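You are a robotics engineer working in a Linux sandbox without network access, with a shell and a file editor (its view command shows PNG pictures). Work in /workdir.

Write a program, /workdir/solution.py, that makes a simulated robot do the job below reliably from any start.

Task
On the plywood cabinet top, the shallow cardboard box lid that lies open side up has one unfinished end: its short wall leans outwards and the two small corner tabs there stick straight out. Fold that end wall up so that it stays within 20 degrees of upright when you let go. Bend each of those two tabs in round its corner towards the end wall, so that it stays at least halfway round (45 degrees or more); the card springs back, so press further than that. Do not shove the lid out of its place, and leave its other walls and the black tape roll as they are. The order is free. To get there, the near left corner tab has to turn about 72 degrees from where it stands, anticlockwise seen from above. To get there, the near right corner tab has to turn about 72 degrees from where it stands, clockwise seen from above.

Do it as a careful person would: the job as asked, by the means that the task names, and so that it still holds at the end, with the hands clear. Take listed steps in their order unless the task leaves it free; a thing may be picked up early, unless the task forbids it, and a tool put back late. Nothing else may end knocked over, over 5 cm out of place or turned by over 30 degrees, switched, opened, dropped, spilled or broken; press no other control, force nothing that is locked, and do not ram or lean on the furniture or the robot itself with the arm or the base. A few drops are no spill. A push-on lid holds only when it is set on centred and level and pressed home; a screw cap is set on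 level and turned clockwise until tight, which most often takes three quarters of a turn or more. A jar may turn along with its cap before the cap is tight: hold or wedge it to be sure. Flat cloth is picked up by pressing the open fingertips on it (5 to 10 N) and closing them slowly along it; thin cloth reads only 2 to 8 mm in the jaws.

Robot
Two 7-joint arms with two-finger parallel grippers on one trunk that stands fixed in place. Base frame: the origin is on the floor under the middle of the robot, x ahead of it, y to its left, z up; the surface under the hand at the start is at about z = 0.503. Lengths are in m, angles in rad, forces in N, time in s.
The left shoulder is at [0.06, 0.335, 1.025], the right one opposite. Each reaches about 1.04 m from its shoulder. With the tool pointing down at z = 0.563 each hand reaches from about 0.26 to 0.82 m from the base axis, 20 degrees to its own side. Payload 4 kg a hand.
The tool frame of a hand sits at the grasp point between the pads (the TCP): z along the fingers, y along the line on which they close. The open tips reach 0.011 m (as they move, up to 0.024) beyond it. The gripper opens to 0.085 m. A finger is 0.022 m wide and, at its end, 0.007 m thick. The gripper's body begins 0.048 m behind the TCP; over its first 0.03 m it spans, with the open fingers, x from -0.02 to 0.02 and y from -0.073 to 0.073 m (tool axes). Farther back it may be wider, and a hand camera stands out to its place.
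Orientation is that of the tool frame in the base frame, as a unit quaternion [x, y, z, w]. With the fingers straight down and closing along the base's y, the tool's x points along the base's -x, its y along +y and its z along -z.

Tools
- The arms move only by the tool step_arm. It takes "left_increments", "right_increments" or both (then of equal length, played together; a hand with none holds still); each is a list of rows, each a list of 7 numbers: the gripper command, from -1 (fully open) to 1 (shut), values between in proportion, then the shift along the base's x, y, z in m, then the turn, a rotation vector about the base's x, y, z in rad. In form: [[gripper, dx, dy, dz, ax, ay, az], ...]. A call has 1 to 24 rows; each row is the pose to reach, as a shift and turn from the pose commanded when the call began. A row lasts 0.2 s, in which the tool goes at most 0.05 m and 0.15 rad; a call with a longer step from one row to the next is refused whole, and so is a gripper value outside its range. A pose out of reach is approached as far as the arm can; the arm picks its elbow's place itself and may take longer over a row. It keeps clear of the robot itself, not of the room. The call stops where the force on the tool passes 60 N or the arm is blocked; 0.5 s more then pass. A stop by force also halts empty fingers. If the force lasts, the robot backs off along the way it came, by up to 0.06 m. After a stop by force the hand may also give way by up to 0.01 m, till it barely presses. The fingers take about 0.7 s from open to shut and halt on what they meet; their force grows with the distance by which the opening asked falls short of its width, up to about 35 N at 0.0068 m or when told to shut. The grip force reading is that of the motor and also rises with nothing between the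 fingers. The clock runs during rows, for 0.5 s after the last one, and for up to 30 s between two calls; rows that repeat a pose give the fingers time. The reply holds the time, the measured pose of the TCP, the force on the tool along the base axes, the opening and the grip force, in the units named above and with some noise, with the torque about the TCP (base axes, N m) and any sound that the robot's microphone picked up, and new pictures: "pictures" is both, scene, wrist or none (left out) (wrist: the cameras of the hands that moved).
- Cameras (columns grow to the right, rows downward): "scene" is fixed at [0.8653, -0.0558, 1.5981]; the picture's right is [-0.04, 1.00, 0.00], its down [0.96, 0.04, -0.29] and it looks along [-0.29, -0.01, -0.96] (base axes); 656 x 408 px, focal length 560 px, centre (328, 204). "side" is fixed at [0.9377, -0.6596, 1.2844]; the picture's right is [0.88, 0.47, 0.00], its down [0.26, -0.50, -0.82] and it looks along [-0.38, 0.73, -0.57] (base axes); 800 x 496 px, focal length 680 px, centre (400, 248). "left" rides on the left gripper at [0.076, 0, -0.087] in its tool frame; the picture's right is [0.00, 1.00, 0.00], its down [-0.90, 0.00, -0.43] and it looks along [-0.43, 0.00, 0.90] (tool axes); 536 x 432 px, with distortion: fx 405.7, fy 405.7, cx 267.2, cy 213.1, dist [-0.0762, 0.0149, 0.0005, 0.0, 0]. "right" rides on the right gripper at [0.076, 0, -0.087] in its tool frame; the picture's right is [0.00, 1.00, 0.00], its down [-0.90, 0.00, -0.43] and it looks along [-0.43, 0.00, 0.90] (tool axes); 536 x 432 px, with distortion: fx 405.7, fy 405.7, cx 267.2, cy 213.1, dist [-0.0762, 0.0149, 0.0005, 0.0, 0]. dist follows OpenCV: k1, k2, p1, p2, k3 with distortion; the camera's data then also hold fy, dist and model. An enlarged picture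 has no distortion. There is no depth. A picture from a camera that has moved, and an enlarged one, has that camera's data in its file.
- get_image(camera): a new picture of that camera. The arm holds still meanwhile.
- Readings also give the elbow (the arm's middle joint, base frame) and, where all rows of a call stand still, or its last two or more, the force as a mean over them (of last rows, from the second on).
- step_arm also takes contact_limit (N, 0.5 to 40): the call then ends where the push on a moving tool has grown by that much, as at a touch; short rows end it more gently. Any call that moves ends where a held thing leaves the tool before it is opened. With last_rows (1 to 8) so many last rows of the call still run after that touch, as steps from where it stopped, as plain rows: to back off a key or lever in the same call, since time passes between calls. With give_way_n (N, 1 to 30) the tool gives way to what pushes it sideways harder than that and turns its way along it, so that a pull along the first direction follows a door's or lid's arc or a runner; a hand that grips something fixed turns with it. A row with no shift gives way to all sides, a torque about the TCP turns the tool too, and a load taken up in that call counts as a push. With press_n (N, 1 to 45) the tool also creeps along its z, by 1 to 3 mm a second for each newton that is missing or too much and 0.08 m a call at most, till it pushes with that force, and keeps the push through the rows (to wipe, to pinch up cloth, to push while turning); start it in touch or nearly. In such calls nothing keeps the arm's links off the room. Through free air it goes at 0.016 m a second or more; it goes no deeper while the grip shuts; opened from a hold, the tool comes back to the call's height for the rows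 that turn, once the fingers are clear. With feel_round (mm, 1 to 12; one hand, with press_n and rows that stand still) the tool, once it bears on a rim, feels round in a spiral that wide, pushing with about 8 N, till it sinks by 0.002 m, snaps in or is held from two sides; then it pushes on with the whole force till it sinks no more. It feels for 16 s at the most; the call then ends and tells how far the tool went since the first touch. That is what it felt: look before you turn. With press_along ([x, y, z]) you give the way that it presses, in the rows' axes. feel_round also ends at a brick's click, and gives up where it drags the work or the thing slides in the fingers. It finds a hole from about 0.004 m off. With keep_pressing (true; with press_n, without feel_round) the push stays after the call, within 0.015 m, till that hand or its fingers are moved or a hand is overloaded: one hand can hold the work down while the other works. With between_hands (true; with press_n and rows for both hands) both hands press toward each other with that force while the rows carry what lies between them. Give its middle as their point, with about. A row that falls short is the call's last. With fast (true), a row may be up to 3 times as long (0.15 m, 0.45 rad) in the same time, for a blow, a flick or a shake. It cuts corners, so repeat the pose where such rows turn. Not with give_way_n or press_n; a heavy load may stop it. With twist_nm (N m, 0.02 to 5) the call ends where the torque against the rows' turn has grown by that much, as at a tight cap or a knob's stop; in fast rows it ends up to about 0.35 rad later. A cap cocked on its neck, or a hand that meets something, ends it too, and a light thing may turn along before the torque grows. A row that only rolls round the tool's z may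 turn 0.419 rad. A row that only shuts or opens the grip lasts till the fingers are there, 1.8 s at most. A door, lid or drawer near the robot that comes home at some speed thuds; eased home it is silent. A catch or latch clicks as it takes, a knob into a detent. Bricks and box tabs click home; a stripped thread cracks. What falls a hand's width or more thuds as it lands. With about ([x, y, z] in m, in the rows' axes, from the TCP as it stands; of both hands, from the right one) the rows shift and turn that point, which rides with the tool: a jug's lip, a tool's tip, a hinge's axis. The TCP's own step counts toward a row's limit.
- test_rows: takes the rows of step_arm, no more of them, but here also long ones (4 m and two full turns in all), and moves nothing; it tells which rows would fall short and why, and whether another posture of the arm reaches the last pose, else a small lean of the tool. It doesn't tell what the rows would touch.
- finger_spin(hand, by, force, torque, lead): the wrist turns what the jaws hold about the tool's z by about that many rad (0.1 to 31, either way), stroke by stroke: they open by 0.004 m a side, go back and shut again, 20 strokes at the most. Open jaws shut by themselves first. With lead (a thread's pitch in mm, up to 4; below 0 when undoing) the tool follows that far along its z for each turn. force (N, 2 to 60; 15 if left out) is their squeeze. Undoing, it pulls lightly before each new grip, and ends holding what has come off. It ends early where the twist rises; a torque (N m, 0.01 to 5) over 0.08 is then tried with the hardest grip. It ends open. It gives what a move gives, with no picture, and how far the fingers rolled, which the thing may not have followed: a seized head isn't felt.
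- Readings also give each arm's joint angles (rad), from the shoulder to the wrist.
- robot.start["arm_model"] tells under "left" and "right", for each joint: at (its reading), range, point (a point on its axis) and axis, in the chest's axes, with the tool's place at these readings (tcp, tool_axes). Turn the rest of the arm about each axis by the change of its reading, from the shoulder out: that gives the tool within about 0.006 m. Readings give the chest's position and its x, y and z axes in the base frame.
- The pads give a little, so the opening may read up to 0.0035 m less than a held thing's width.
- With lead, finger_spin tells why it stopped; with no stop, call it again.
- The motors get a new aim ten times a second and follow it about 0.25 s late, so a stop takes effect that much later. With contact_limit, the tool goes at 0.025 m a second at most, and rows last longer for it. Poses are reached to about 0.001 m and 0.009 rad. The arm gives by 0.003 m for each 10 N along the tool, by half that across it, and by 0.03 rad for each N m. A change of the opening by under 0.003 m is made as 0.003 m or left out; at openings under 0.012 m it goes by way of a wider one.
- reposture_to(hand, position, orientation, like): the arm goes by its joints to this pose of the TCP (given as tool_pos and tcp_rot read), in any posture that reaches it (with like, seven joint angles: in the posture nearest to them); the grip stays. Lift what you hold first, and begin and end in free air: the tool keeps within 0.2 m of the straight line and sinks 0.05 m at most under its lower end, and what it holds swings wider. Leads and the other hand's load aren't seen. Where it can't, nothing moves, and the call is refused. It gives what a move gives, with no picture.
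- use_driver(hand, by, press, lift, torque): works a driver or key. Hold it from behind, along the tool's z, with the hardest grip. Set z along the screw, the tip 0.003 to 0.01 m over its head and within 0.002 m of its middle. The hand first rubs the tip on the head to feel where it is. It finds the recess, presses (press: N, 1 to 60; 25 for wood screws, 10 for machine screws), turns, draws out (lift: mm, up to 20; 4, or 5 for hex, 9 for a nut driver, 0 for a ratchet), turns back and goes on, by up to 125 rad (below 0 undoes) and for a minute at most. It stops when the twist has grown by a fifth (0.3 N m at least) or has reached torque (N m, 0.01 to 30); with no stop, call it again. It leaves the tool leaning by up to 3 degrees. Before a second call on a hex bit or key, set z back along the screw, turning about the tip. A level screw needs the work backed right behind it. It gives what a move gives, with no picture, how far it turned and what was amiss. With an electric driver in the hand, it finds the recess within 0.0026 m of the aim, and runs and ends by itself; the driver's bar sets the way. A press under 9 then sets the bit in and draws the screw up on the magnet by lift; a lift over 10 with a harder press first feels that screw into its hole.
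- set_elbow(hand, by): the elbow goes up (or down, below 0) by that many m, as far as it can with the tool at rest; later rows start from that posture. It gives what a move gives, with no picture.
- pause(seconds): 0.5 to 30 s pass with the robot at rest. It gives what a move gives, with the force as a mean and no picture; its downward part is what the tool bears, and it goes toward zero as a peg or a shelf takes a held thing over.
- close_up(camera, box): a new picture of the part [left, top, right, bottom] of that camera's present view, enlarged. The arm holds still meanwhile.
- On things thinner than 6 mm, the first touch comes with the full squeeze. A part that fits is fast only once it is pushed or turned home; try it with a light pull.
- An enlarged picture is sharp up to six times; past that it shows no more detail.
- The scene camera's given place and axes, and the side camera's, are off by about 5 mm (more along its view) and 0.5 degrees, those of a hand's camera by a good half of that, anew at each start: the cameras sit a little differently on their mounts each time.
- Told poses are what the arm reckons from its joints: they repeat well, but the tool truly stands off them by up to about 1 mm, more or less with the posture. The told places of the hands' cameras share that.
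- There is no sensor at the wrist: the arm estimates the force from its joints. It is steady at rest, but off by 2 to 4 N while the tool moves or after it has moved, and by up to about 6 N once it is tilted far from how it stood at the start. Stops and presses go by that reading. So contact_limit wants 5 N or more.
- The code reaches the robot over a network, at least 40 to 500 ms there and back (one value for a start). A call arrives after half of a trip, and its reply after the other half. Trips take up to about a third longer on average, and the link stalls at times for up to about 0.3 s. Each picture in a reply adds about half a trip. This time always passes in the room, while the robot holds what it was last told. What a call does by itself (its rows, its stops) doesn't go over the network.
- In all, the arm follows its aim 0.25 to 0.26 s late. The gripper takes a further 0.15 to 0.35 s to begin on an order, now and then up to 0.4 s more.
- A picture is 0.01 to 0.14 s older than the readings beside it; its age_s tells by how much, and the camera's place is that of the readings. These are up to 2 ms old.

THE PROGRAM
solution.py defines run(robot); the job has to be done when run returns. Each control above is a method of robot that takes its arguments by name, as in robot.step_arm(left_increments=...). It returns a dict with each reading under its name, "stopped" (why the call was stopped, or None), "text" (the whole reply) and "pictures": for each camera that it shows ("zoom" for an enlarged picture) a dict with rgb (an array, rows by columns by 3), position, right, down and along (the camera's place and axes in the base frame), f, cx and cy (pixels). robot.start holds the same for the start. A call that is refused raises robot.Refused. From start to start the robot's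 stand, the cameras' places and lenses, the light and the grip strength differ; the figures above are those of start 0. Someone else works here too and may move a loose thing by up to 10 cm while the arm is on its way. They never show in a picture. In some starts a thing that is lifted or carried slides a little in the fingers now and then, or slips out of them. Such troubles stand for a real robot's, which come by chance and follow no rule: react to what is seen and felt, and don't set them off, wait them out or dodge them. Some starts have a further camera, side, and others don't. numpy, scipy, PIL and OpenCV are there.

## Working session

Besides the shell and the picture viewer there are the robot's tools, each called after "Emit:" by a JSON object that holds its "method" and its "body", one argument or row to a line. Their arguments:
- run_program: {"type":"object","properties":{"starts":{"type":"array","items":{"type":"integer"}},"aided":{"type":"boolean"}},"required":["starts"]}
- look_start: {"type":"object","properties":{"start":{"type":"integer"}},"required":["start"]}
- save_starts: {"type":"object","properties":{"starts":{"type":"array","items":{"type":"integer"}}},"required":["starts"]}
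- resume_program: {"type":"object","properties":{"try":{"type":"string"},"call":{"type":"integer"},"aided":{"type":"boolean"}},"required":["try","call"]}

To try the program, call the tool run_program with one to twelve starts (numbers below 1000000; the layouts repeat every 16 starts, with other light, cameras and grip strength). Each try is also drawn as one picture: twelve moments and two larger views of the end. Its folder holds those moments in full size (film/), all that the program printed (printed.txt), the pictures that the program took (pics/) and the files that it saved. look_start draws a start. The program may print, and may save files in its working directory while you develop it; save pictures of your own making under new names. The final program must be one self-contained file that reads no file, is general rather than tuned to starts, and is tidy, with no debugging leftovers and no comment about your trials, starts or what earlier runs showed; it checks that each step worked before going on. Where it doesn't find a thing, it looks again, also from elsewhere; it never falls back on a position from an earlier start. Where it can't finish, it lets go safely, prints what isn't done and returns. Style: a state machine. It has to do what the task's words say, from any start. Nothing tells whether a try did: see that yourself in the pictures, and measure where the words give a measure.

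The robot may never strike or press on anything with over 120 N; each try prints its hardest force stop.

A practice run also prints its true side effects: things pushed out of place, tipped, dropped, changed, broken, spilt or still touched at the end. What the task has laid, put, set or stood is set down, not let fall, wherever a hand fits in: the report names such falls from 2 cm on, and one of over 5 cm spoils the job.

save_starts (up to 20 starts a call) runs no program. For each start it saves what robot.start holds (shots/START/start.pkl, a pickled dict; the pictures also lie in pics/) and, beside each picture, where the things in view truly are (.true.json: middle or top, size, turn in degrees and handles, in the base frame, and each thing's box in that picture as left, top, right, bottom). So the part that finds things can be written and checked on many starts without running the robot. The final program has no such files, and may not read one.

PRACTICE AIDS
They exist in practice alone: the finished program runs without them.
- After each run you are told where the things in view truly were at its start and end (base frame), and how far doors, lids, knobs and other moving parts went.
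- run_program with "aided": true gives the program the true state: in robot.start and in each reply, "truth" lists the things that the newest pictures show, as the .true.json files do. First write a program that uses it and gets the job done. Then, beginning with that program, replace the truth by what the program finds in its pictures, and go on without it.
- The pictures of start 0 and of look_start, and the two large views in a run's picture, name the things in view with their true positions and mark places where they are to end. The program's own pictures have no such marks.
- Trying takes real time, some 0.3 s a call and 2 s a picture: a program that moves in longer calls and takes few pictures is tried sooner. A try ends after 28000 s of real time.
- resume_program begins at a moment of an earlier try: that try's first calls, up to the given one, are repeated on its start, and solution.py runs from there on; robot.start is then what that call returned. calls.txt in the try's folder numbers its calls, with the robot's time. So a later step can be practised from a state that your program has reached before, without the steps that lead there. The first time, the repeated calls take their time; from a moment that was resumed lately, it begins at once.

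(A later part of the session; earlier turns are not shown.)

View /workdir/dev/scenes.png

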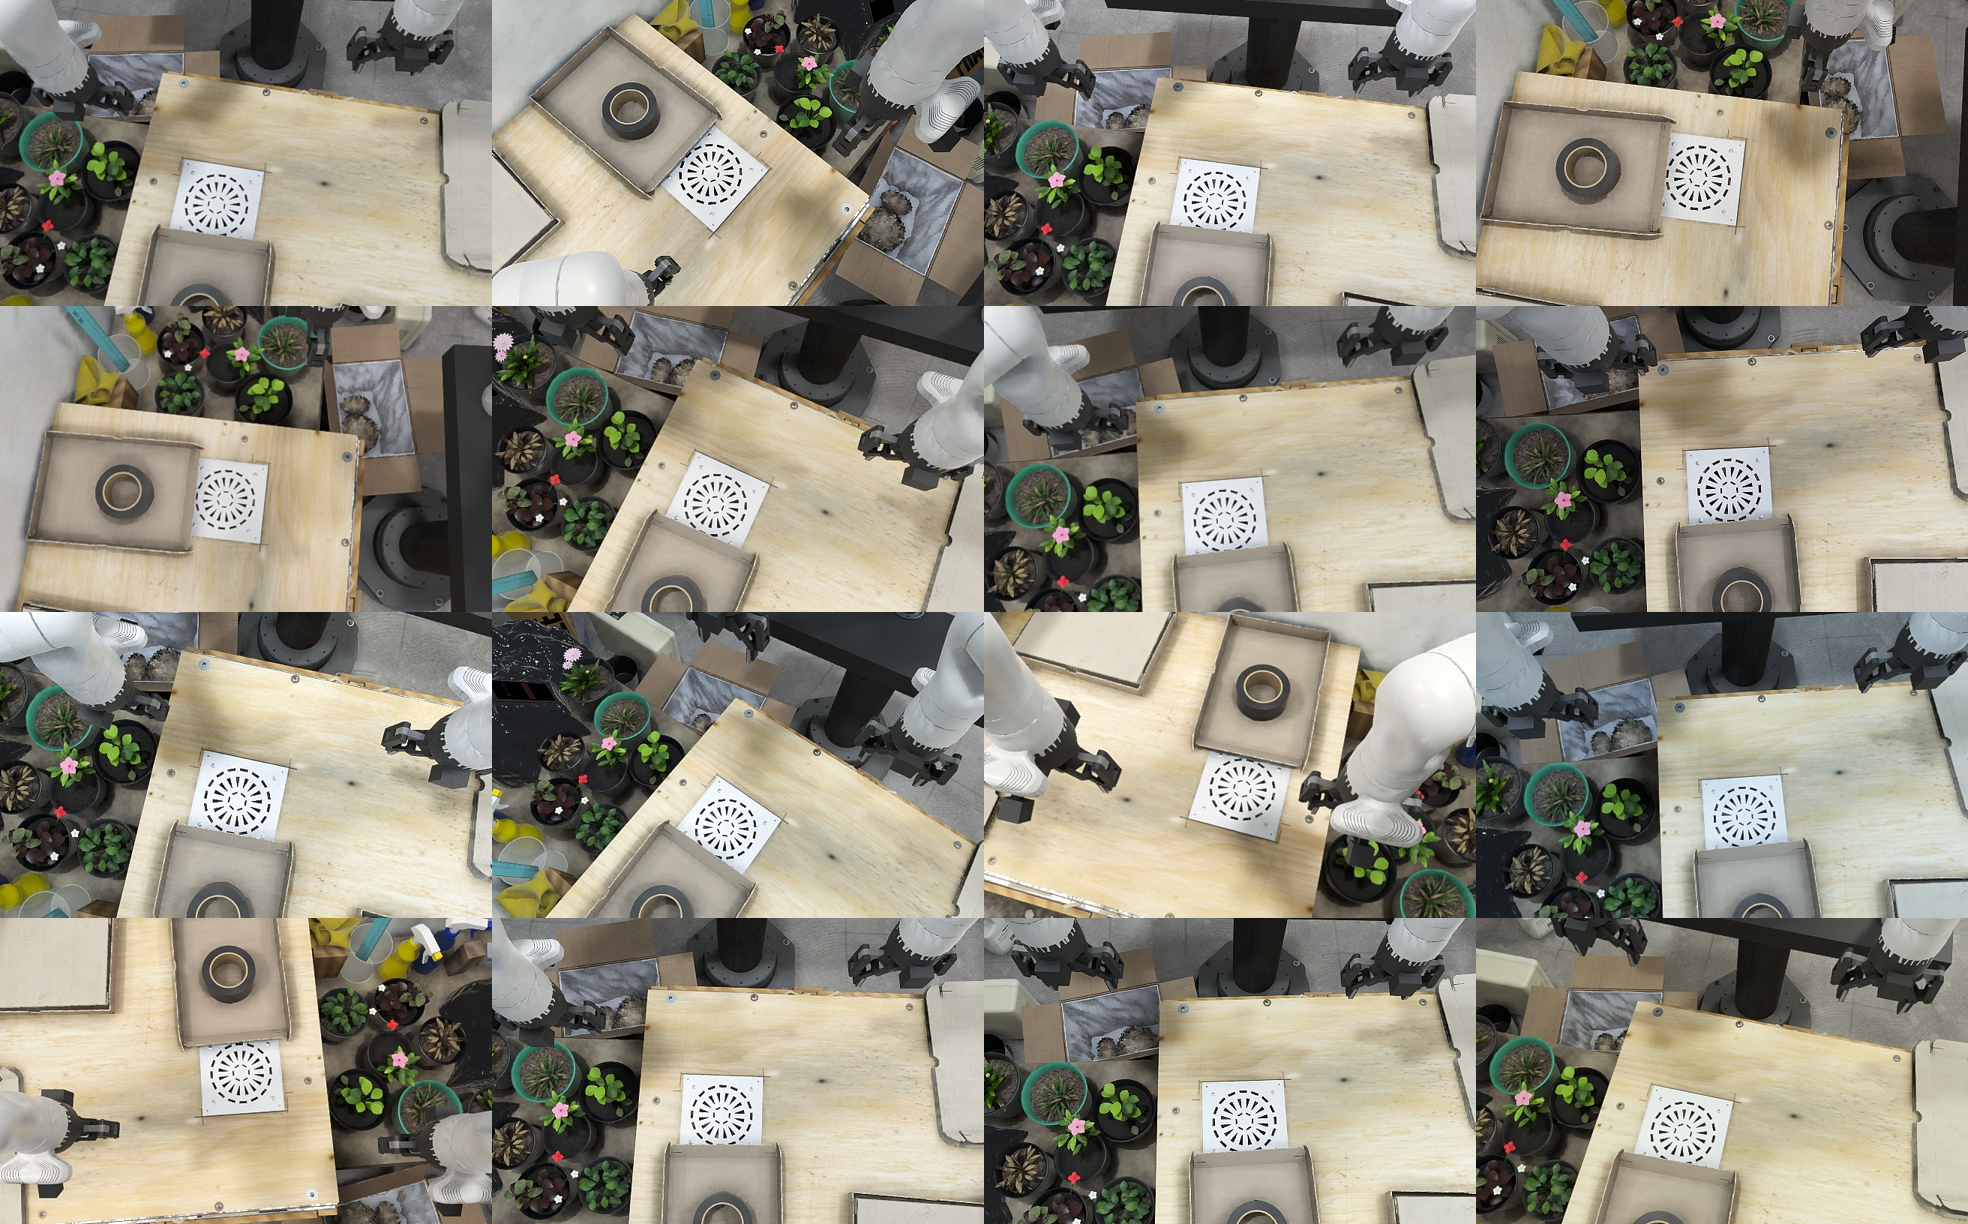

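View /workdir/dev/sides.png

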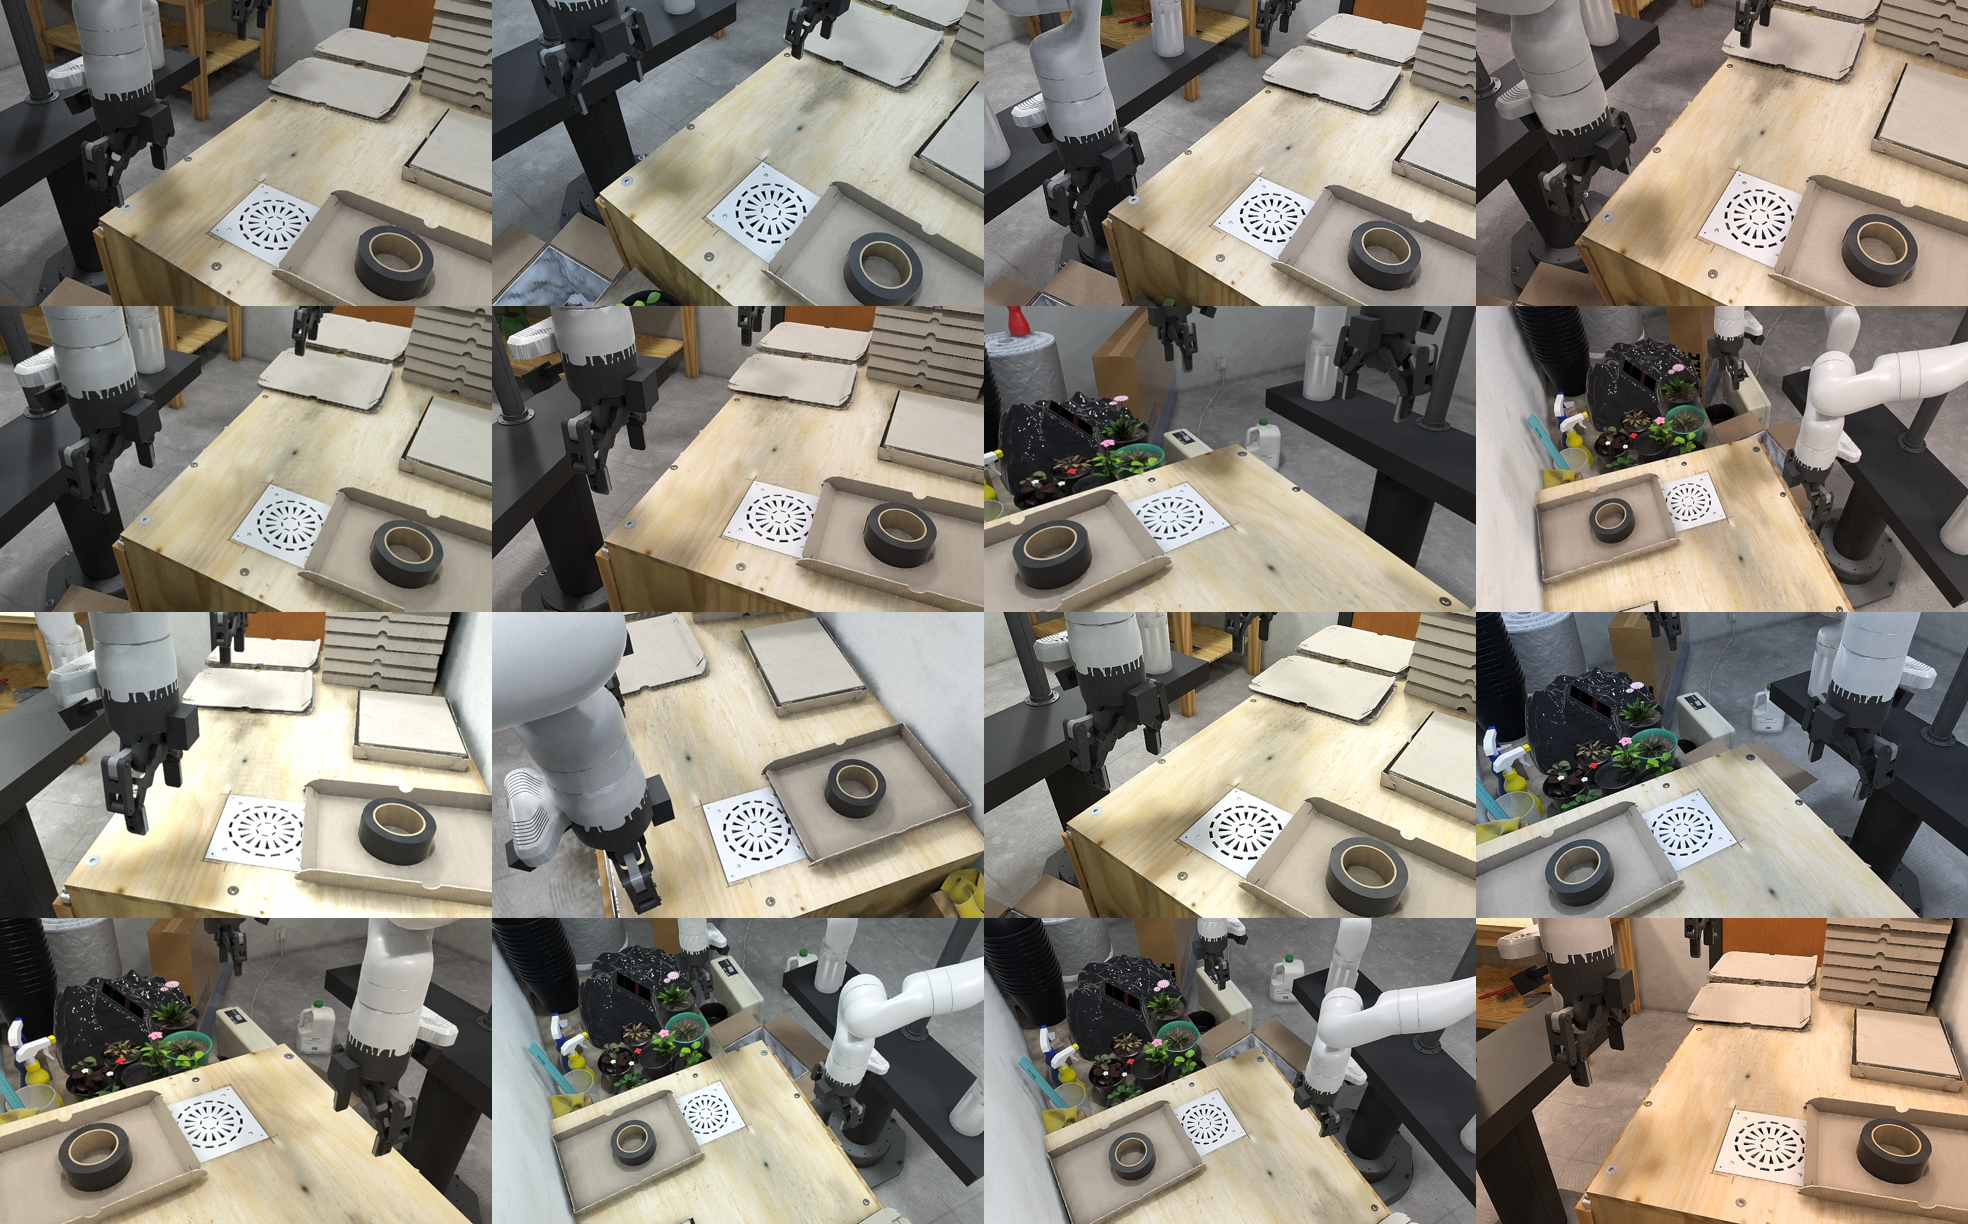

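```bash
cd /workdir && cat > dev/hand.py <<'E'
import pickle,numpy as np,cv2
from scipy.spatial.transform import Rotation as Rot
out=[]
for s,h in ((8,'right'),(15,'right'),(12,'left')):
    d=pickle.load(open(f'shots/{s}/start.pkl','rb'))
    c=d['pictures']['side']
    R=Rot.from_quat(d[h+'_tcp_rot']).as_matrix();p=np.array(d[h+'_tool_pos'])
    def pr(q):
        q=p+R@np.array(q)-c['position'];z=q@c['along']
        return np.array([c['cx']+c['f']*(q@c['right'])/z,c['cy']+c['f']*(q@c['down'])/z])
    m=pr([0,0,-0.07]);k=2.5
    A=np.array([[k,0,300-k*m[0]],[0,k,350-k*m[1]]])
    im=cv2.warpAffine((255*(c['rgb']/255.)**0.6).astype(np.uint8),A,(600,700),flags=cv2.INTER_CUBIC)
    for x in np.arange(-0.1,0.101,0.02):
        for z in np.arange(-0.16,0.021,0.02):
            q=A@np.r_[pr([x,0,z]),1]
            cv2.circle(im,tuple(int(v) for v in q),2,(255,0,0) if abs(x)<1e-6 or abs(z)<1e-6 else (0,255,0),-1)
    out.append(im)
cv2.imwrite('dev/hand.png',np.hstack(out)[...,::-1])
E
python3 dev/hand.py
```

```text
(no output)
```

View /workdir/dev/hand.png

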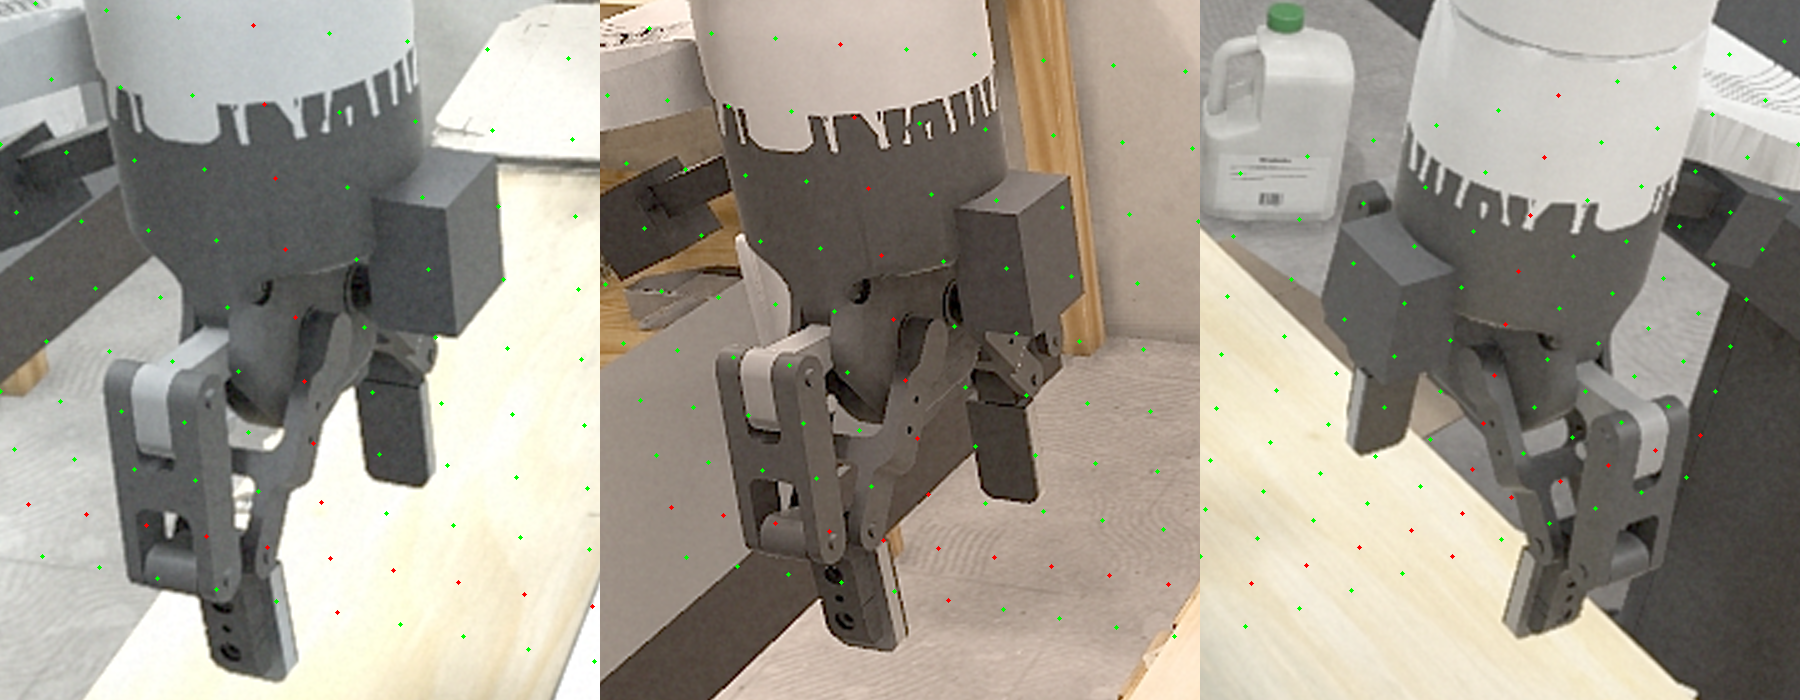

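```bash
cd /workdir && cat > dev/lib.py <<'E'
import numpy as np, pickle
from scipy.spatial.transform import Rotation as Rot
TIP=0.024
SH={'left':np.array([0.06,0.335,1.025]),'right':np.array([0.06,-0.335,1.025])}
def attitude(heading,tilt):
    # camera on top
    R0=np.array([[1,0,0],[0,-1,0],[0,0,-1.]])
    return Rot.from_euler('z',heading)*Rot.from_euler('y',-tilt)*Rot.from_matrix(R0)
class Bot:
    def __init__(s,robot):
        s.r=robot;s.last=robot.start;s.grip={'left':-1,'right':-1};s.n=0
    def pose(s,h):
        R=Rot.from_quat(s.last[h+'_tcp_rot'])
        return np.array(s.last[h+'_tool_pos']),R
    def tip(s,h):
        p,R=s.pose(h);return p+R.apply([0,0,TIP])
    def path(s,h,way,step,turn=0.14):
        p,R=s.pose(h);out=[]
        for q,Q in way:
            q=np.asarray(q)-Q.apply([0,0,TIP])
            rv=(Q*R.inv()).as_rotvec()
            n=max(1,int(np.ceil(max(np.linalg.norm(q-p)/step,np.linalg.norm(rv)/turn))))
            out+=[(p+(q-p)*i/n,Rot.from_rotvec(rv*i/n)*R) for i in range(1,n+1)]
            p,R=q,Q
        return out
    def move(s,ways,step=0.04,pictures='none',**kw):
        paths={h:s.path(h,w,step) for h,w in ways.items()}
        n=max(map(len,paths.values()))
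        for h in paths: paths[h]+=[paths[h][-1]]*(n-len(paths[h]))
        for i in range(0,n,24):
            a={}
            for h,P in paths.items():
                p,R=s.pose(h)
                a[h+'_increments']=[[float(s.grip[h]),*map(float,q-p),*map(float,(Q*R.inv()).as_rotvec())] for q,Q in P[i:i+24]]
            s.last=s.r.step_arm(pictures=pictures if i+24>=n else 'none',**a,**kw)
            if s.last['stopped']:
                print('stopped',s.last['stopped']);break
        return s.last
    def save(s,name,d=None):
        pickle.dump(d or s.last,open(name+'.pkl','wb'))
    def show(s,tag=''):
        print(tag,'t',s.last['time_s'],*[f"{h} tip {s.tip(h).round(4)} F {s.last[h+'_contact_force']}" for h in ('left','right')])
        for t in lid_parts(s.last): print('     ',t['name'],t.get('pivot',t['centre']),t.get('axis'),t.get('now'))
def things(d):
    T=d.get('truth',[])
    if isinstance(T,dict): T=T.get('things',T)
    return T
def lid_parts(d):
    T=things(d)
    W=[t for t in T if t['name']=='near end wall' and t['centre'][1]<0.17 and t['centre'][0]>0.6]
    if not W: return []
    w=W[0];o=np.array(w['pivot'])
    return [t for t in T if abs((np.array(t['centre'])-o)@w['axis'])<0.14 and abs(t['centre'][2]-o[2])<0.04]
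def frame(d):
    P={t['name']:t for t in lid_parts(d)}
    v=np.array(P['near left corner tab']['pivot'])-P['near right corner tab']['pivot'];v[2]=0;v/=np.linalg.norm(v)
    u=np.array([v[1],-v[0],0]);o=np.array(P['near end wall']['pivot'])
    return o,np.array([u,v,[0,0,1.]])
E
cat > dev/e1.py <<'E'
def run(robot):
    b=Bot(robot);b.show('start')
    o,A=frame(robot.start);L=lambda *q:o+np.array(q)@A
    b.grip={'left':1,'right':1}
    d=np.radians
    ways={}
    for h,sg in (('left',1),('right',-1)):
        t=b.tip(h)
        mid=np.array([0.56,sg*0.25+o[1]/2,0.95])
        ways[h]=[(mid,attitude(d(270),0)),(mid,attitude(d(360-sg*20),0)),(L(-0.03,sg*0.13,0.17),attitude(d(-sg*20),d(30)))]
    b.move(ways,pictures='both');b.show('look');b.save('look');print(b.last['text'])
    b.move({h:[(L(-0.06,sg*0.11,0.06),attitude(d(-sg*20),d(35)))] for h,sg in (('left',1),('right',-1))},pictures='both');b.show('look2');b.save('look2')
    R=attitude(d(10),d(35))
    b.move({'left':[(L(-0.03,0.18,0.12),attitude(d(-40),d(45)))],'right':[(L(-0.06,-0.02,0.05),R),(L(-0.045,-0.02,0.011),R)]},pictures='both');b.show('pre')
    for u,z in ((-0.028,0.012),(-0.02,0.018),(-0.01,0.02),(-0.02,0.02),(-0.004,0.02),(-0.02,0.02),(0.002,0.02),(-0.02,0.02),(0.008,0.02),(-0.03,0.02)):
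        b.move({'right':[(L(u,-0.02,z),R)]},step=0.003,pictures='wrist');b.show(f'push {u} {z}')
E
cat dev/lib.py dev/e1.py > solution.py
```

```text
(no output)
```

Emit:
{"method": "run_program", "body": {
  "starts": [0],
  "aided": true
}}

```text
start 0: the program ran to its end; ended at 34 s after 14 calls; force stops 0; side effects: none; picture: runs/002_start0/film.png
truly, at the start (base frame, m): near end wall middle [0.794, -0.129, 0.737], turned to 42.1 degrees (shut 90.0, open 0.0); near left corner tab middle [0.802, -0.014, 0.741], turned to 3.0 degrees (shut 92.0, open 0.0); near right corner tab middle [0.781, -0.244, 0.741], turned to 3.0 degrees (shut 92.0, open 0.0); near left corner tab middle [0.476, 0.38, 0.733], turned to 0.0 degrees (shut 92.0, open 0.0); near left corner tab middle [0.477, 0.377, 0.729], turned to -0.0 degrees (shut 92.0, open 0.0); near left corner tab middle [0.476, 0.378, 0.726], turned to -0.0 degrees (shut 92.0, open 0.0); near left corner tab middle [0.473, 0.382, 0.724], turned to 0.0 degrees (shut 92.0, open 0.0); left side wall middle [0.642, 0.368, 0.734], turned to -8.5 degrees (shut 90.0, open 0.0); vent fan rotor middle [0.718, -0.127, 0.668], turned to 0.0 degrees (shut 0.0, open 360.0); left side wall middle [0.641, 0.364, 0.726], turned to -0.0 degrees (shut 90.0, open 0.0); left side wall middle [0.643, 0.367, 0.729], turned to -0.0 degrees (shut 90.0, open 0.0); left side wall middle [0.639, 0.368, 0.724], turned to -0.0 degrees (shut 90.0, open 0.0); wooden turn catch middle [0.417, 0.111, 0.644], turned to -0.0 degrees (shut 0.0, open 90.0); potted seedling middle [0.623, -0.401, 0.6], turned -97.0 degrees; right side wall middle [0.954, -0.26, 0.742], turned to 82.4 degrees (shut 90.0, open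 0.0); far left corner tab middle [0.805, 0.361, 0.743], turned to -46.0 degrees (shut 92.0, open 0.0)
truly, at the end (base frame, m): near end wall middle [0.809, -0.131, 0.742], turned to 92.7 degrees (shut 90.0, open 0.0); near left corner tab middle [0.803, -0.014, 0.74], turned to 3.0 degrees (shut 92.0, open 0.0); near right corner tab middle [0.783, -0.244, 0.74], turned to 3.0 degrees (shut 92.0, open 0.0); vent fan rotor middle [0.718, -0.127, 0.668], turned to 0.0 degrees (shut 0.0, open 360.0); duct tape middle [0.935, -0.141, 0.749], turned -97.0 degrees; near left corner tab middle [0.913, 0.122, 0.742], turned to 89.2 degrees (shut 92.0, open 0.0); near right corner tab middle [0.923, 0.127, 0.746], turned to 89.2 degrees (shut 92.0, open 0.0); upturned empty lid middle [0.966, -0.145, 0.724], turned -95.0 degrees; right side wall middle [0.956, -0.261, 0.742], turned to 82.4 degrees (shut 90.0, open 0.0); left side wall middle [0.976, -0.029, 0.742], turned to 82.4 degrees (shut 90.0, open 0.0); near end wall middle [1.015, 0.107, 0.742], turned to 89.2 degrees (shut 90.0, open 0.0); near end wall middle [1.018, 0.114, 0.744], turned to 89.5 degrees (shut 90.0, open 0.0); left side wall middle [0.927, 0.283, 0.742], turned to 82.4 degrees (shut 90.0, open 0.0); right side wall middle [0.934, 0.28, 0.744], turned to 89.5 degrees (shut 90.0, open 0.0); far left corner tab middle [0.805, 0.361, 0.743], turned to -46.0 degrees (shut 92.0, open 0.0); far left corner tab middle [0.808, 0.354, 0.726], turned to -0.0 degrees (shut 92.0, open 0.0)
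truly, parts that move: near end wall turns from 90 (shut) to 0 (open) degrees: 42.1 at the start, 42.1 to 42.1 on the way, 42.1 at the end; near left corner tab turns from 92 (shut) to 0 (open) degrees: 3 at the start, 3 to 3 on the way, 3 at the end; near right corner tab turns from 92 (shut) to 0 (open) degrees: 3 at the start, 3 to 3 on the way, 3 at the end; near left corner tab turns from 92 (shut) to 0 (open) degrees: 0 at the start, 0 to 0 on the way, 0 at the end; near left corner tab turns from 92 (shut) to 0 (open) degrees: -0 at the start, -0 to -0 on the way, -0 at the end; near left corner tab turns from 92 (shut) to 0 (open) degrees: -0 at the start, -0 to -0 on the way, -0 at the end; near left corner tab turns from 92 (shut) to 0 (open) degrees: 0 at the start, 0 to 0 on the way, 0 at the end; left side wall turns from 90 (shut) to 0 (open) degrees: -8.5 at the start, -8.5 to -8.5 on the way, -8.5 at the end
724] None None
      right side wall [0.955, -0.258, 0.724] [-1.0, 0.09, 0.0] 82.4
      left side wall [0.975, -0.031, 0.724] [1.0, -0.09, 0.0] 82.4
push 0.002 0.02 t 25.4 left tip [0.793  0.0517 0.845 ] F [0.1, -1.0, -2.3] right tip [ 0.8072 -0.151   0.7453] F [-1.7, -1.6, -0.6]
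      near end wall [0.808, -0.131, 0.724] [0.09, 1.0, 0.0] 113.3
      near left corner tab [0.816, -0.015, 0.742] [0.01, 0.13, 0.99] 3.0
      near right corner tab [0.795, -0.246, 0.742] [0.01, 0.13, -0.99] 3.0
      duct tape [0.935, -0.141, 0.749] None None
      upturned empty lid [0.966, -0.145, 0.724] None None
      right side wall [0.956, -0.258, 0.724] [-1.0, 0.09, 0.0] 82.4
      left side wall [0.976, -0.031, 0.724] [1.0, -0.09, 0.0] 82.4
push -0.02 0.02 t 27.8 left tip [0.7929 0.0518 0.845 ] F [0.0, -1.0, -2.2] right tip [ 0.7855 -0.1472  0.7455] F [-1.4, -1.5, 1.1]
      near end wall [0.808, -0.131, 0.724] [0.09, 1.0, 0.0] 91.8
      near left corner tab [0.816, -0.015, 0.742] [0.01, 0.13, 0.99] 3.0
      near right corner tab [0.796, -0.246, 0.742] [0.01, 0.13, -0.99] 3.0
      duct tape [0.935, -0.141, 0.749] None None
      upturned empty lid [0.966, -0.145, 0.724] None None
      right side wall [0.956, -0.258, 0.724] [-1.0, 0.09, 0.0] 82.4
      left side wall [0.976, -0.031, 0.724] [1.0, -0.09, 0.0] 82.4
push 0.008 0.02 t 30.4 left tip [0.793  0.0518 0.8451] F [0.1, -1.0, -2.4] right tip [ 0.8132 -0.1509  0.7448] F [-0.4, -1.5, -0.9]
      near end wall [0.809, -0.131, 0.724] [0.09, 1.0, 0.0] 123.5
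      near left corner tab [0.816, -0.015, 0.742] [0.01, 0.13, 0.99] 3.0
      near right corner tab [0.796, -0.246, 0.742] [0.01, 0.13, -0.99] 3.0
      duct tape [0.935, -0.141, 0.749] None None
      upturned empty lid [0.966, -0.145, 0.724] None None
      right side wall [0.956, -0.258, 0.724] [-1.0, 0.09, 0.0] 82.4
      left side wall [0.976, -0.031, 0.724] [1.0, -0.09, 0.0] 82.4
push -0.03 0.02 t 33.9 left tip [0.793  0.0518 0.845 ] F [-0.1, -0.8, -2.1] right tip [ 0.7751 -0.1475  0.7447] F [-0.9, -1.9, -1.1]
      near end wall [0.809, -0.131, 0.724] [0.09, 1.0, 0.0] 92.7
      near left corner tab [0.816, -0.015, 0.742] [0.01, 0.13, 0.99] 3.0
      near right corner tab [0.796, -0.246, 0.742] [0.01, 0.13, -0.99] 3.0
      duct tape [0.935, -0.141, 0.749] None None
      upturned empty lid [0.966, -0.145, 0.724] None None
      right side wall [0.956, -0.258, 0.724] [-1.0, 0.09, 0.0] 82.4
      left side wall [0.976, -0.031, 0.724] [1.0, -0.09, 0.0] 82.4
```

```bash
cd /workdir && ls runs/002_start0 runs/002_start0/pics; grep -v -e "side wall" -e "corner tab" runs/002_start0/printed.txt | cut -c1-400; cat runs/002_start0/calls.txt | cut -c1-200
```

```text
runs/002_start0:
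calls.txt
film
film.png
look.pkl
look2.pkl
pics
printed.txt
solution.py

runs/002_start0/pics:
000_left.json
000_left.png
000_right.json
000_right.png
000_scene.json
000_scene.png
000_side.json
000_side.png
003_left.json
003_left.png
003_right.json
003_right.png
003_scene.json
003_scene.png
004_left.json
004_left.png
004_right.json
004_right.png
004_scene.json
004_scene.png
005_left.json
005_left.png
005_right.json
005_right.png
005_scene.json
005_scene.png
006_right.json
006_right.png
007_right.json
007_right.png
008_right.json
008_right.png
010_right.json
010_right.png
011_right.json
011_right.png
012_right.json
012_right.png
014_right.json
014_right.png
015_right.json
015_right.png
016_right.json
016_right.png
018_right.json
018_right.png
start t 0.0 left tip [0.5199 0.1583 0.9566] F [0.0, 0.0, 0.0] right tip [ 0.5954 -0.3283  0.9009] F [0.0, 0.0, 0.0]
      near end wall [0.807, -0.13, 0.725] [0.09, 1.0, 0.0] 42.1
look t 9.2 left tip [0.789  0.0017 0.8941] F [1.3, 1.0, -0.6] right tip [ 0.7652 -0.2576  0.8956] F [-0.7, 0.8, 1.4]
      near end wall [0.807, -0.13, 0.725] [0.09, 1.0, 0.0] 42.1
      duct tape [0.934, -0.141, 0.75] None None
      upturned empty lid [0.965, -0.144, 0.725] None None
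time_s: 9.2
left_tool_pos: [0.7778, 0.0058, 0.9149]
left_tcp_rot: [0.952, -0.165, 0.254, 0.045]
left_contact_force: [1.3, 1.0, -0.6]
left_ft_torque: [0.02, 0.23, -0.16]
left_gripper_width: 0.0
left_grasp_force: 27.9
left_joint angles: [0.459, 0.92, 0.044, 0.963, 0.021, 0.742, -0.112]
left_elbow: [0.3621, 0.1861, 1.28]
right_tool_pos: [0.754, -0.2617, 0.9164]
right_tcp_rot: [0.952, 0.166, 0.254, -0.045]
right_contact_force: [-0.7, 0.8, 1.4]
right_ft_torque: [0.0, -0.16, 0.07]
right_gripper_width: 0.0
right_grasp_force: 28.5
right_joint angles: [0.117, 0.717, 0.161, 1.382, -0.485, 0.599, 0.667]
right_elbow: [0.336, -0.303, 1.341]
left joints allow a turn about the tool's z of: [3.665, -3.491]
right joints allow a turn about the tool's z of: [4.189, -3.491]
chest position: [-0.0001, 0.0, 1.0249]
chest axes: [[1.0, 0.0, 0.0], [0.0, 1.0, 0.0], [0.0, 0.0, 1.0]]
look2 t 10.7 left tip [ 0.7574 -0.0147  0.7853] F [-0.1, -1.5, 0.6] right tip [ 0.7372 -0.2335  0.7845] F [-1.7, 0.3, 0.1]
      near end wall [0.807, -0.13, 0.725] [0.09, 1.0, 0.0] 42.1
      duct tape [0.934, -0.141, 0.75] None None
      upturned empty lid [0.965, -0.144, 0.725] None None
pre t 12.7 left tip [0.7928 0.0514 0.845 ] F [-0.1, -0.2, -2.2] right tip [ 0.7603 -0.1456  0.7363] F [-1.1, -1.6, -0.2]
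      near end wall [0.807, -0.13, 0.725] [0.09, 1.0, 0.0] 42.1
      duct tape [0.934, -0.141, 0.75] None None
      upturned empty lid [0.965, -0.144, 0.725] None None
push -0.028 0.012 t 14.7 left tip [0.793  0.0517 0.8451] F [0.1, -0.9, -2.4] right tip [ 0.7771 -0.1481  0.7361] F [-0.3, -1.9, -0.2]
      near end wall [0.807, -0.13, 0.725] [0.09, 1.0, 0.0] 48.4
      duct tape [0.934, -0.141, 0.75] None None
      upturned empty lid [0.965, -0.144, 0.725] None None
push -0.02 0.018 t 16.2 left tip [0.793  0.0518 0.845 ] F [-0.1, -0.8, -2.2] right tip [ 0.7855 -0.1476  0.7433] F [0.5, -1.2, -0.8]
      near end wall [0.807, -0.13, 0.725] [0.09, 1.0, 0.0] 70.2
      duct tape [0.934, -0.141, 0.75] None None
      upturned empty lid [0.965, -0.144, 0.724] None None
push -0.01 0.02 t 17.7 left tip [0.793  0.0517 0.8451] F [0.1, -0.9, -2.1] right tip [ 0.7949 -0.1491  0.7451] F [-1.7, -2.0, 0.1]
      near end wall [0.807, -0.13, 0.724] [0.09, 1.0, 0.0] 91.0
      duct tape [0.934, -0.141, 0.749] None None
      upturned empty lid [0.965, -0.144, 0.724] None None
push -0.02 0.02 t 19.2 left tip [0.793  0.0518 0.845 ] F [0.0, -0.9, -2.4] right tip [ 0.7855 -0.1482  0.7456] F [-1.2, -2.1, 1.2]
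      near end wall [0.807, -0.13, 0.724] [0.09, 1.0, 0.0] 89.4
      duct tape [0.934, -0.141, 0.749] None None
      upturned empty lid [0.965, -0.144, 0.724] None None
push -0.004 0.02 t 21.1 left tip [0.7929 0.0518 0.8451] F [0.1, -1.0, -2.3] right tip [ 0.8008 -0.1495  0.745 ] F [-1.4, -1.9, 0.3]
      near end wall [0.807, -0.13, 0.724] [0.09, 1.0, 0.0] 103.2
      duct tape [0.934, -0.141, 0.749] None None
      upturned empty lid [0.965, -0.144, 0.724] None None
push -0.02 0.02 t 23.1 left tip [0.793  0.0517 0.845 ] F [0.2, -1.0, -2.4] right tip [ 0.7857 -0.1481  0.7446] F [0.2, -1.8, 0.7]
      near end wall [0.807, -0.13, 0.724] [0.09, 1.0, 0.0] 89.4
      duct tape [0.934, -0.141, 0.749] None None
      upturned empty lid [0.965, -0.145, 0.724] None None
push 0.002 0.02 t 25.4 left tip [0.793  0.0517 0.845 ] F [0.1, -1.0, -2.3] right tip [ 0.8072 -0.151   0.7453] F [-1.7, -1.6, -0.6]
      near end wall [0.808, -0.131, 0.724] [0.09, 1.0, 0.0] 113.3
      duct tape [0.935, -0.141, 0.749] None None
      upturned empty lid [0.966, -0.145, 0.724] None None
push -0.02 0.02 t 27.8 left tip [0.7929 0.0518 0.845 ] F [0.0, -1.0, -2.2] right tip [ 0.7855 -0.1472  0.7455] F [-1.4, -1.5, 1.1]
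      near end wall [0.808, -0.131, 0.724] [0.09, 1.0, 0.0] 91.8
      duct tape [0.935, -0.141, 0.749] None None
      upturned empty lid [0.966, -0.145, 0.724] None None
push 0.008 0.02 t 30.4 left tip [0.793  0.0518 0.8451] F [0.1, -1.0, -2.4] right tip [ 0.8132 -0.1509  0.7448] F [-0.4, -1.5, -0.9]
      near end wall [0.809, -0.131, 0.724] [0.09, 1.0, 0.0] 123.5
      duct tape [0.935, -0.141, 0.749] None None
      upturned empty lid [0.966, -0.145, 0.724] None None
push -0.03 0.02 t 33.9 left tip [0.793  0.0518 0.845 ] F [-0.1, -0.8, -2.1] right tip [ 0.7751 -0.1475  0.7447] F [-0.9, -1.9, -1.1]
      near end wall [0.809, -0.131, 0.724] [0.09, 1.0, 0.0] 92.7
      duct tape [0.935, -0.141, 0.749] None None
      upturned empty lid [0.966, -0.145, 0.724] None None
1 6.2 s step_arm
2 9.2 s step_arm
3 10.7 s step_arm
4 12.7 s step_arm
5 14.7 s step_arm
6 16.2 s step_arm
7 17.7 s step_arm
8 19.2 s step_arm
9 21.1 s step_arm
10 23.1 s step_arm
11 25.4 s step_arm
12 27.8 s step_arm
13 30.4 s step_arm
14 33.9 s step_arm
```

View /workdir/runs/002_start0/film.png

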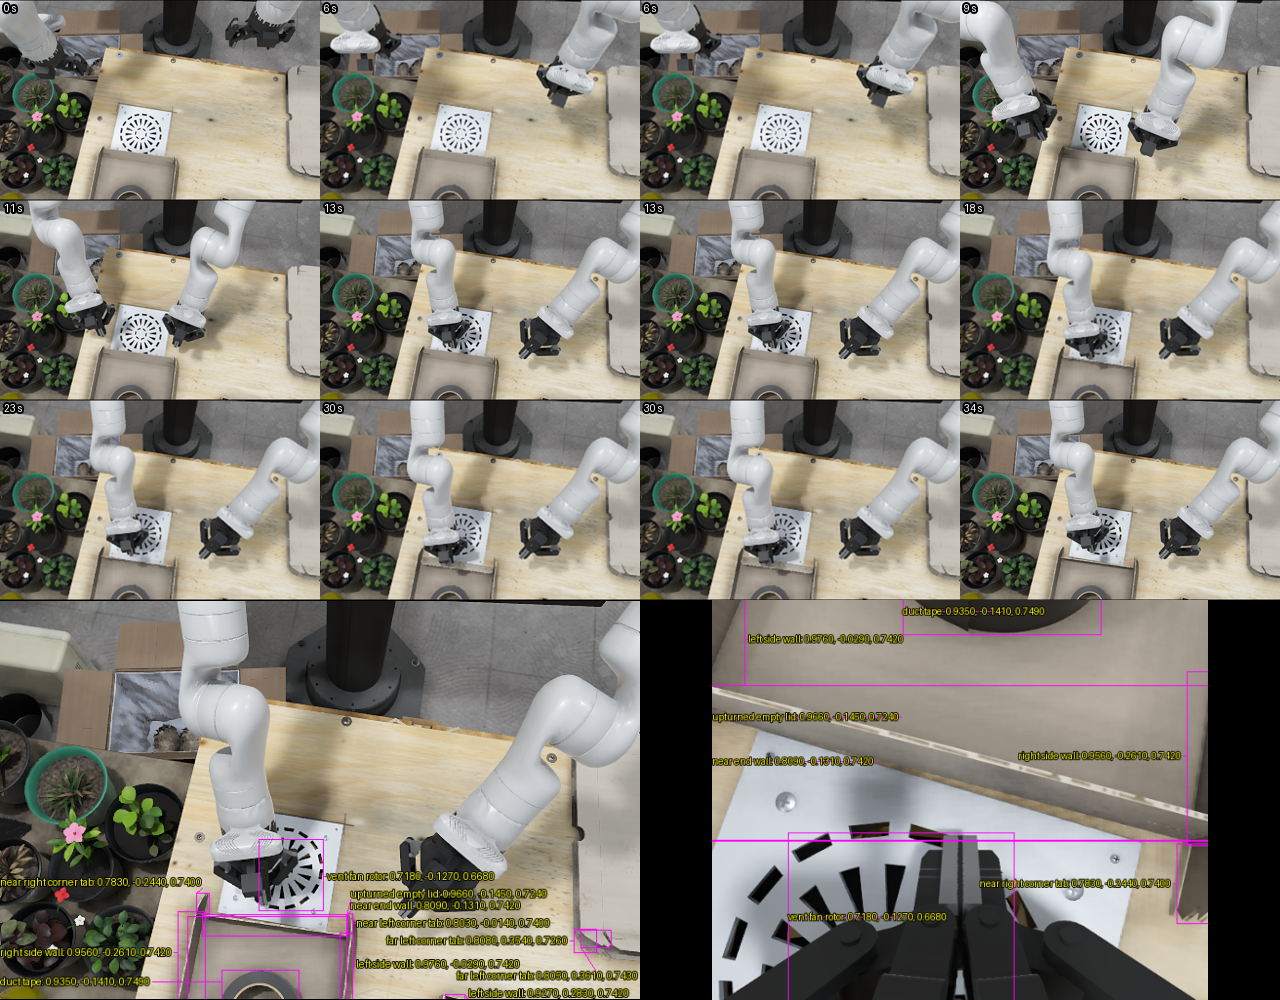

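```bash
cd /workdir && cat > dev/tile.py <<'E'
import sys,cv2,numpy as np
# tile.py out cols scale files...
out,cols,k=sys.argv[1],int(sys.argv[2]),float(sys.argv[3])
ims=[cv2.resize(cv2.imread(f),None,fx=k,fy=k,interpolation=cv2.INTER_CUBIC if k>1 else cv2.INTER_AREA) for f in sys.argv[4:]]
h=max(i.shape[0] for i in ims);w=max(i.shape[1] for i in ims)
S=np.zeros((h*((len(ims)+cols-1)//cols),w*cols,3),np.uint8)
for n,i in enumerate(ims): S[n//cols*h:n//cols*h+i.shape[0],n%cols*w:n%cols*w+i.shape[1]]=i
cv2.imwrite(out,S)
E
P=runs/002_start0/pics; python3 dev/tile.py dev/t.png 2 1.6 $P/003_left.png $P/003_right.png $P/004_left.png $P/004_right.png; python3 -c "
import pickle
d=pickle.load(open('runs/002_start0/look.pkl','rb'))
for t in d['truth']:
    if t['centre'][1]<0.05: print(t)
print(d.keys())
"
```

```text
{'name': 'near end wall', 'centre': [0.794, -0.129, 0.737], 'handles': [[0.784, -0.128, 0.746]], 'moves': 'turns', 'axis': [0.09, 1.0, 0.0], 'pivot': [0.807, -0.13, 0.725], 'now': 42.1, 'shut_open': [90.0, 0.0]}
{'name': 'near left corner tab', 'centre': [0.802, -0.014, 0.741], 'handles': [[0.793, -0.014, 0.739]], 'moves': 'turns', 'axis': [0.02, 0.13, 0.99], 'pivot': [0.815, -0.014, 0.743], 'now': 3.0, 'shut_open': [92.0, 0.0]}
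{'name': 'near right corner tab', 'centre': [0.781, -0.244, 0.741], 'handles': [[0.773, -0.242, 0.739]], 'moves': 'turns', 'axis': [0.01, 0.13, -0.99], 'pivot': [0.794, -0.246, 0.743], 'now': 3.0, 'shut_open': [92.0, 0.0]}
{'name': 'left side wall', 'centre': [0.975, -0.029, 0.742], 'handles': [[1.035, -0.032, 0.755]], 'moves': 'turns', 'axis': [1.0, -0.09, 0.0], 'pivot': [0.975, -0.031, 0.725], 'now': 82.4, 'shut_open': [90.0, 0.0]}
{'name': 'right side wall', 'centre': [0.954, -0.26, 0.742], 'handles': [[1.014, -0.267, 0.755]], 'moves': 'turns', 'axis': [-1.0, 0.09, 0.0], 'pivot': [0.954, -0.258, 0.725], 'now': 82.4, 'shut_open': [90.0, 0.0]}
{'name': 'duct tape', 'centre': [0.934, -0.141, 0.75], 'size': [0.115, 0.115, 0.048], 'yaw': -97.0, 'tilt': 0, 'foot_top_z': [0.726, 0.774]}
{'name': 'vent fan rotor', 'centre': [0.718, -0.127, 0.668], 'moves': 'turns', 'axis': [0.0, 0.0, 1.0], 'pivot': [0.718, -0.127, 0.661], 'now': 0.0, 'shut_open': [0.0, 360.0]}
{'name': 'upturned empty lid', 'centre': [0.965, -0.144, 0.725], 'size': [0.227, 0.315, 0.002], 'yaw': -95.0, 'tilt': 0, 'foot_top_z': [0.723, 0.726]}
dict_keys(['stopped', 'text', 'time_s', 'left_tool_pos', 'left_tcp_rot', 'left_contact_force', 'left_ft_torque', 'left_gripper_width', 'left_grasp_force', 'left_joint angles', 'left_elbow', 'right_tool_pos', 'right_tcp_rot', 'right_contact_force', 'right_ft_torque', 'right_gripper_width', 'right_grasp_force', 'right_joint angles', 'right_elbow', "left joints allow a turn about the tool's z of", "right joints allow a turn about the tool's z of", 'chest position', 'chest axes', 'truth', 'pictures'])
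```

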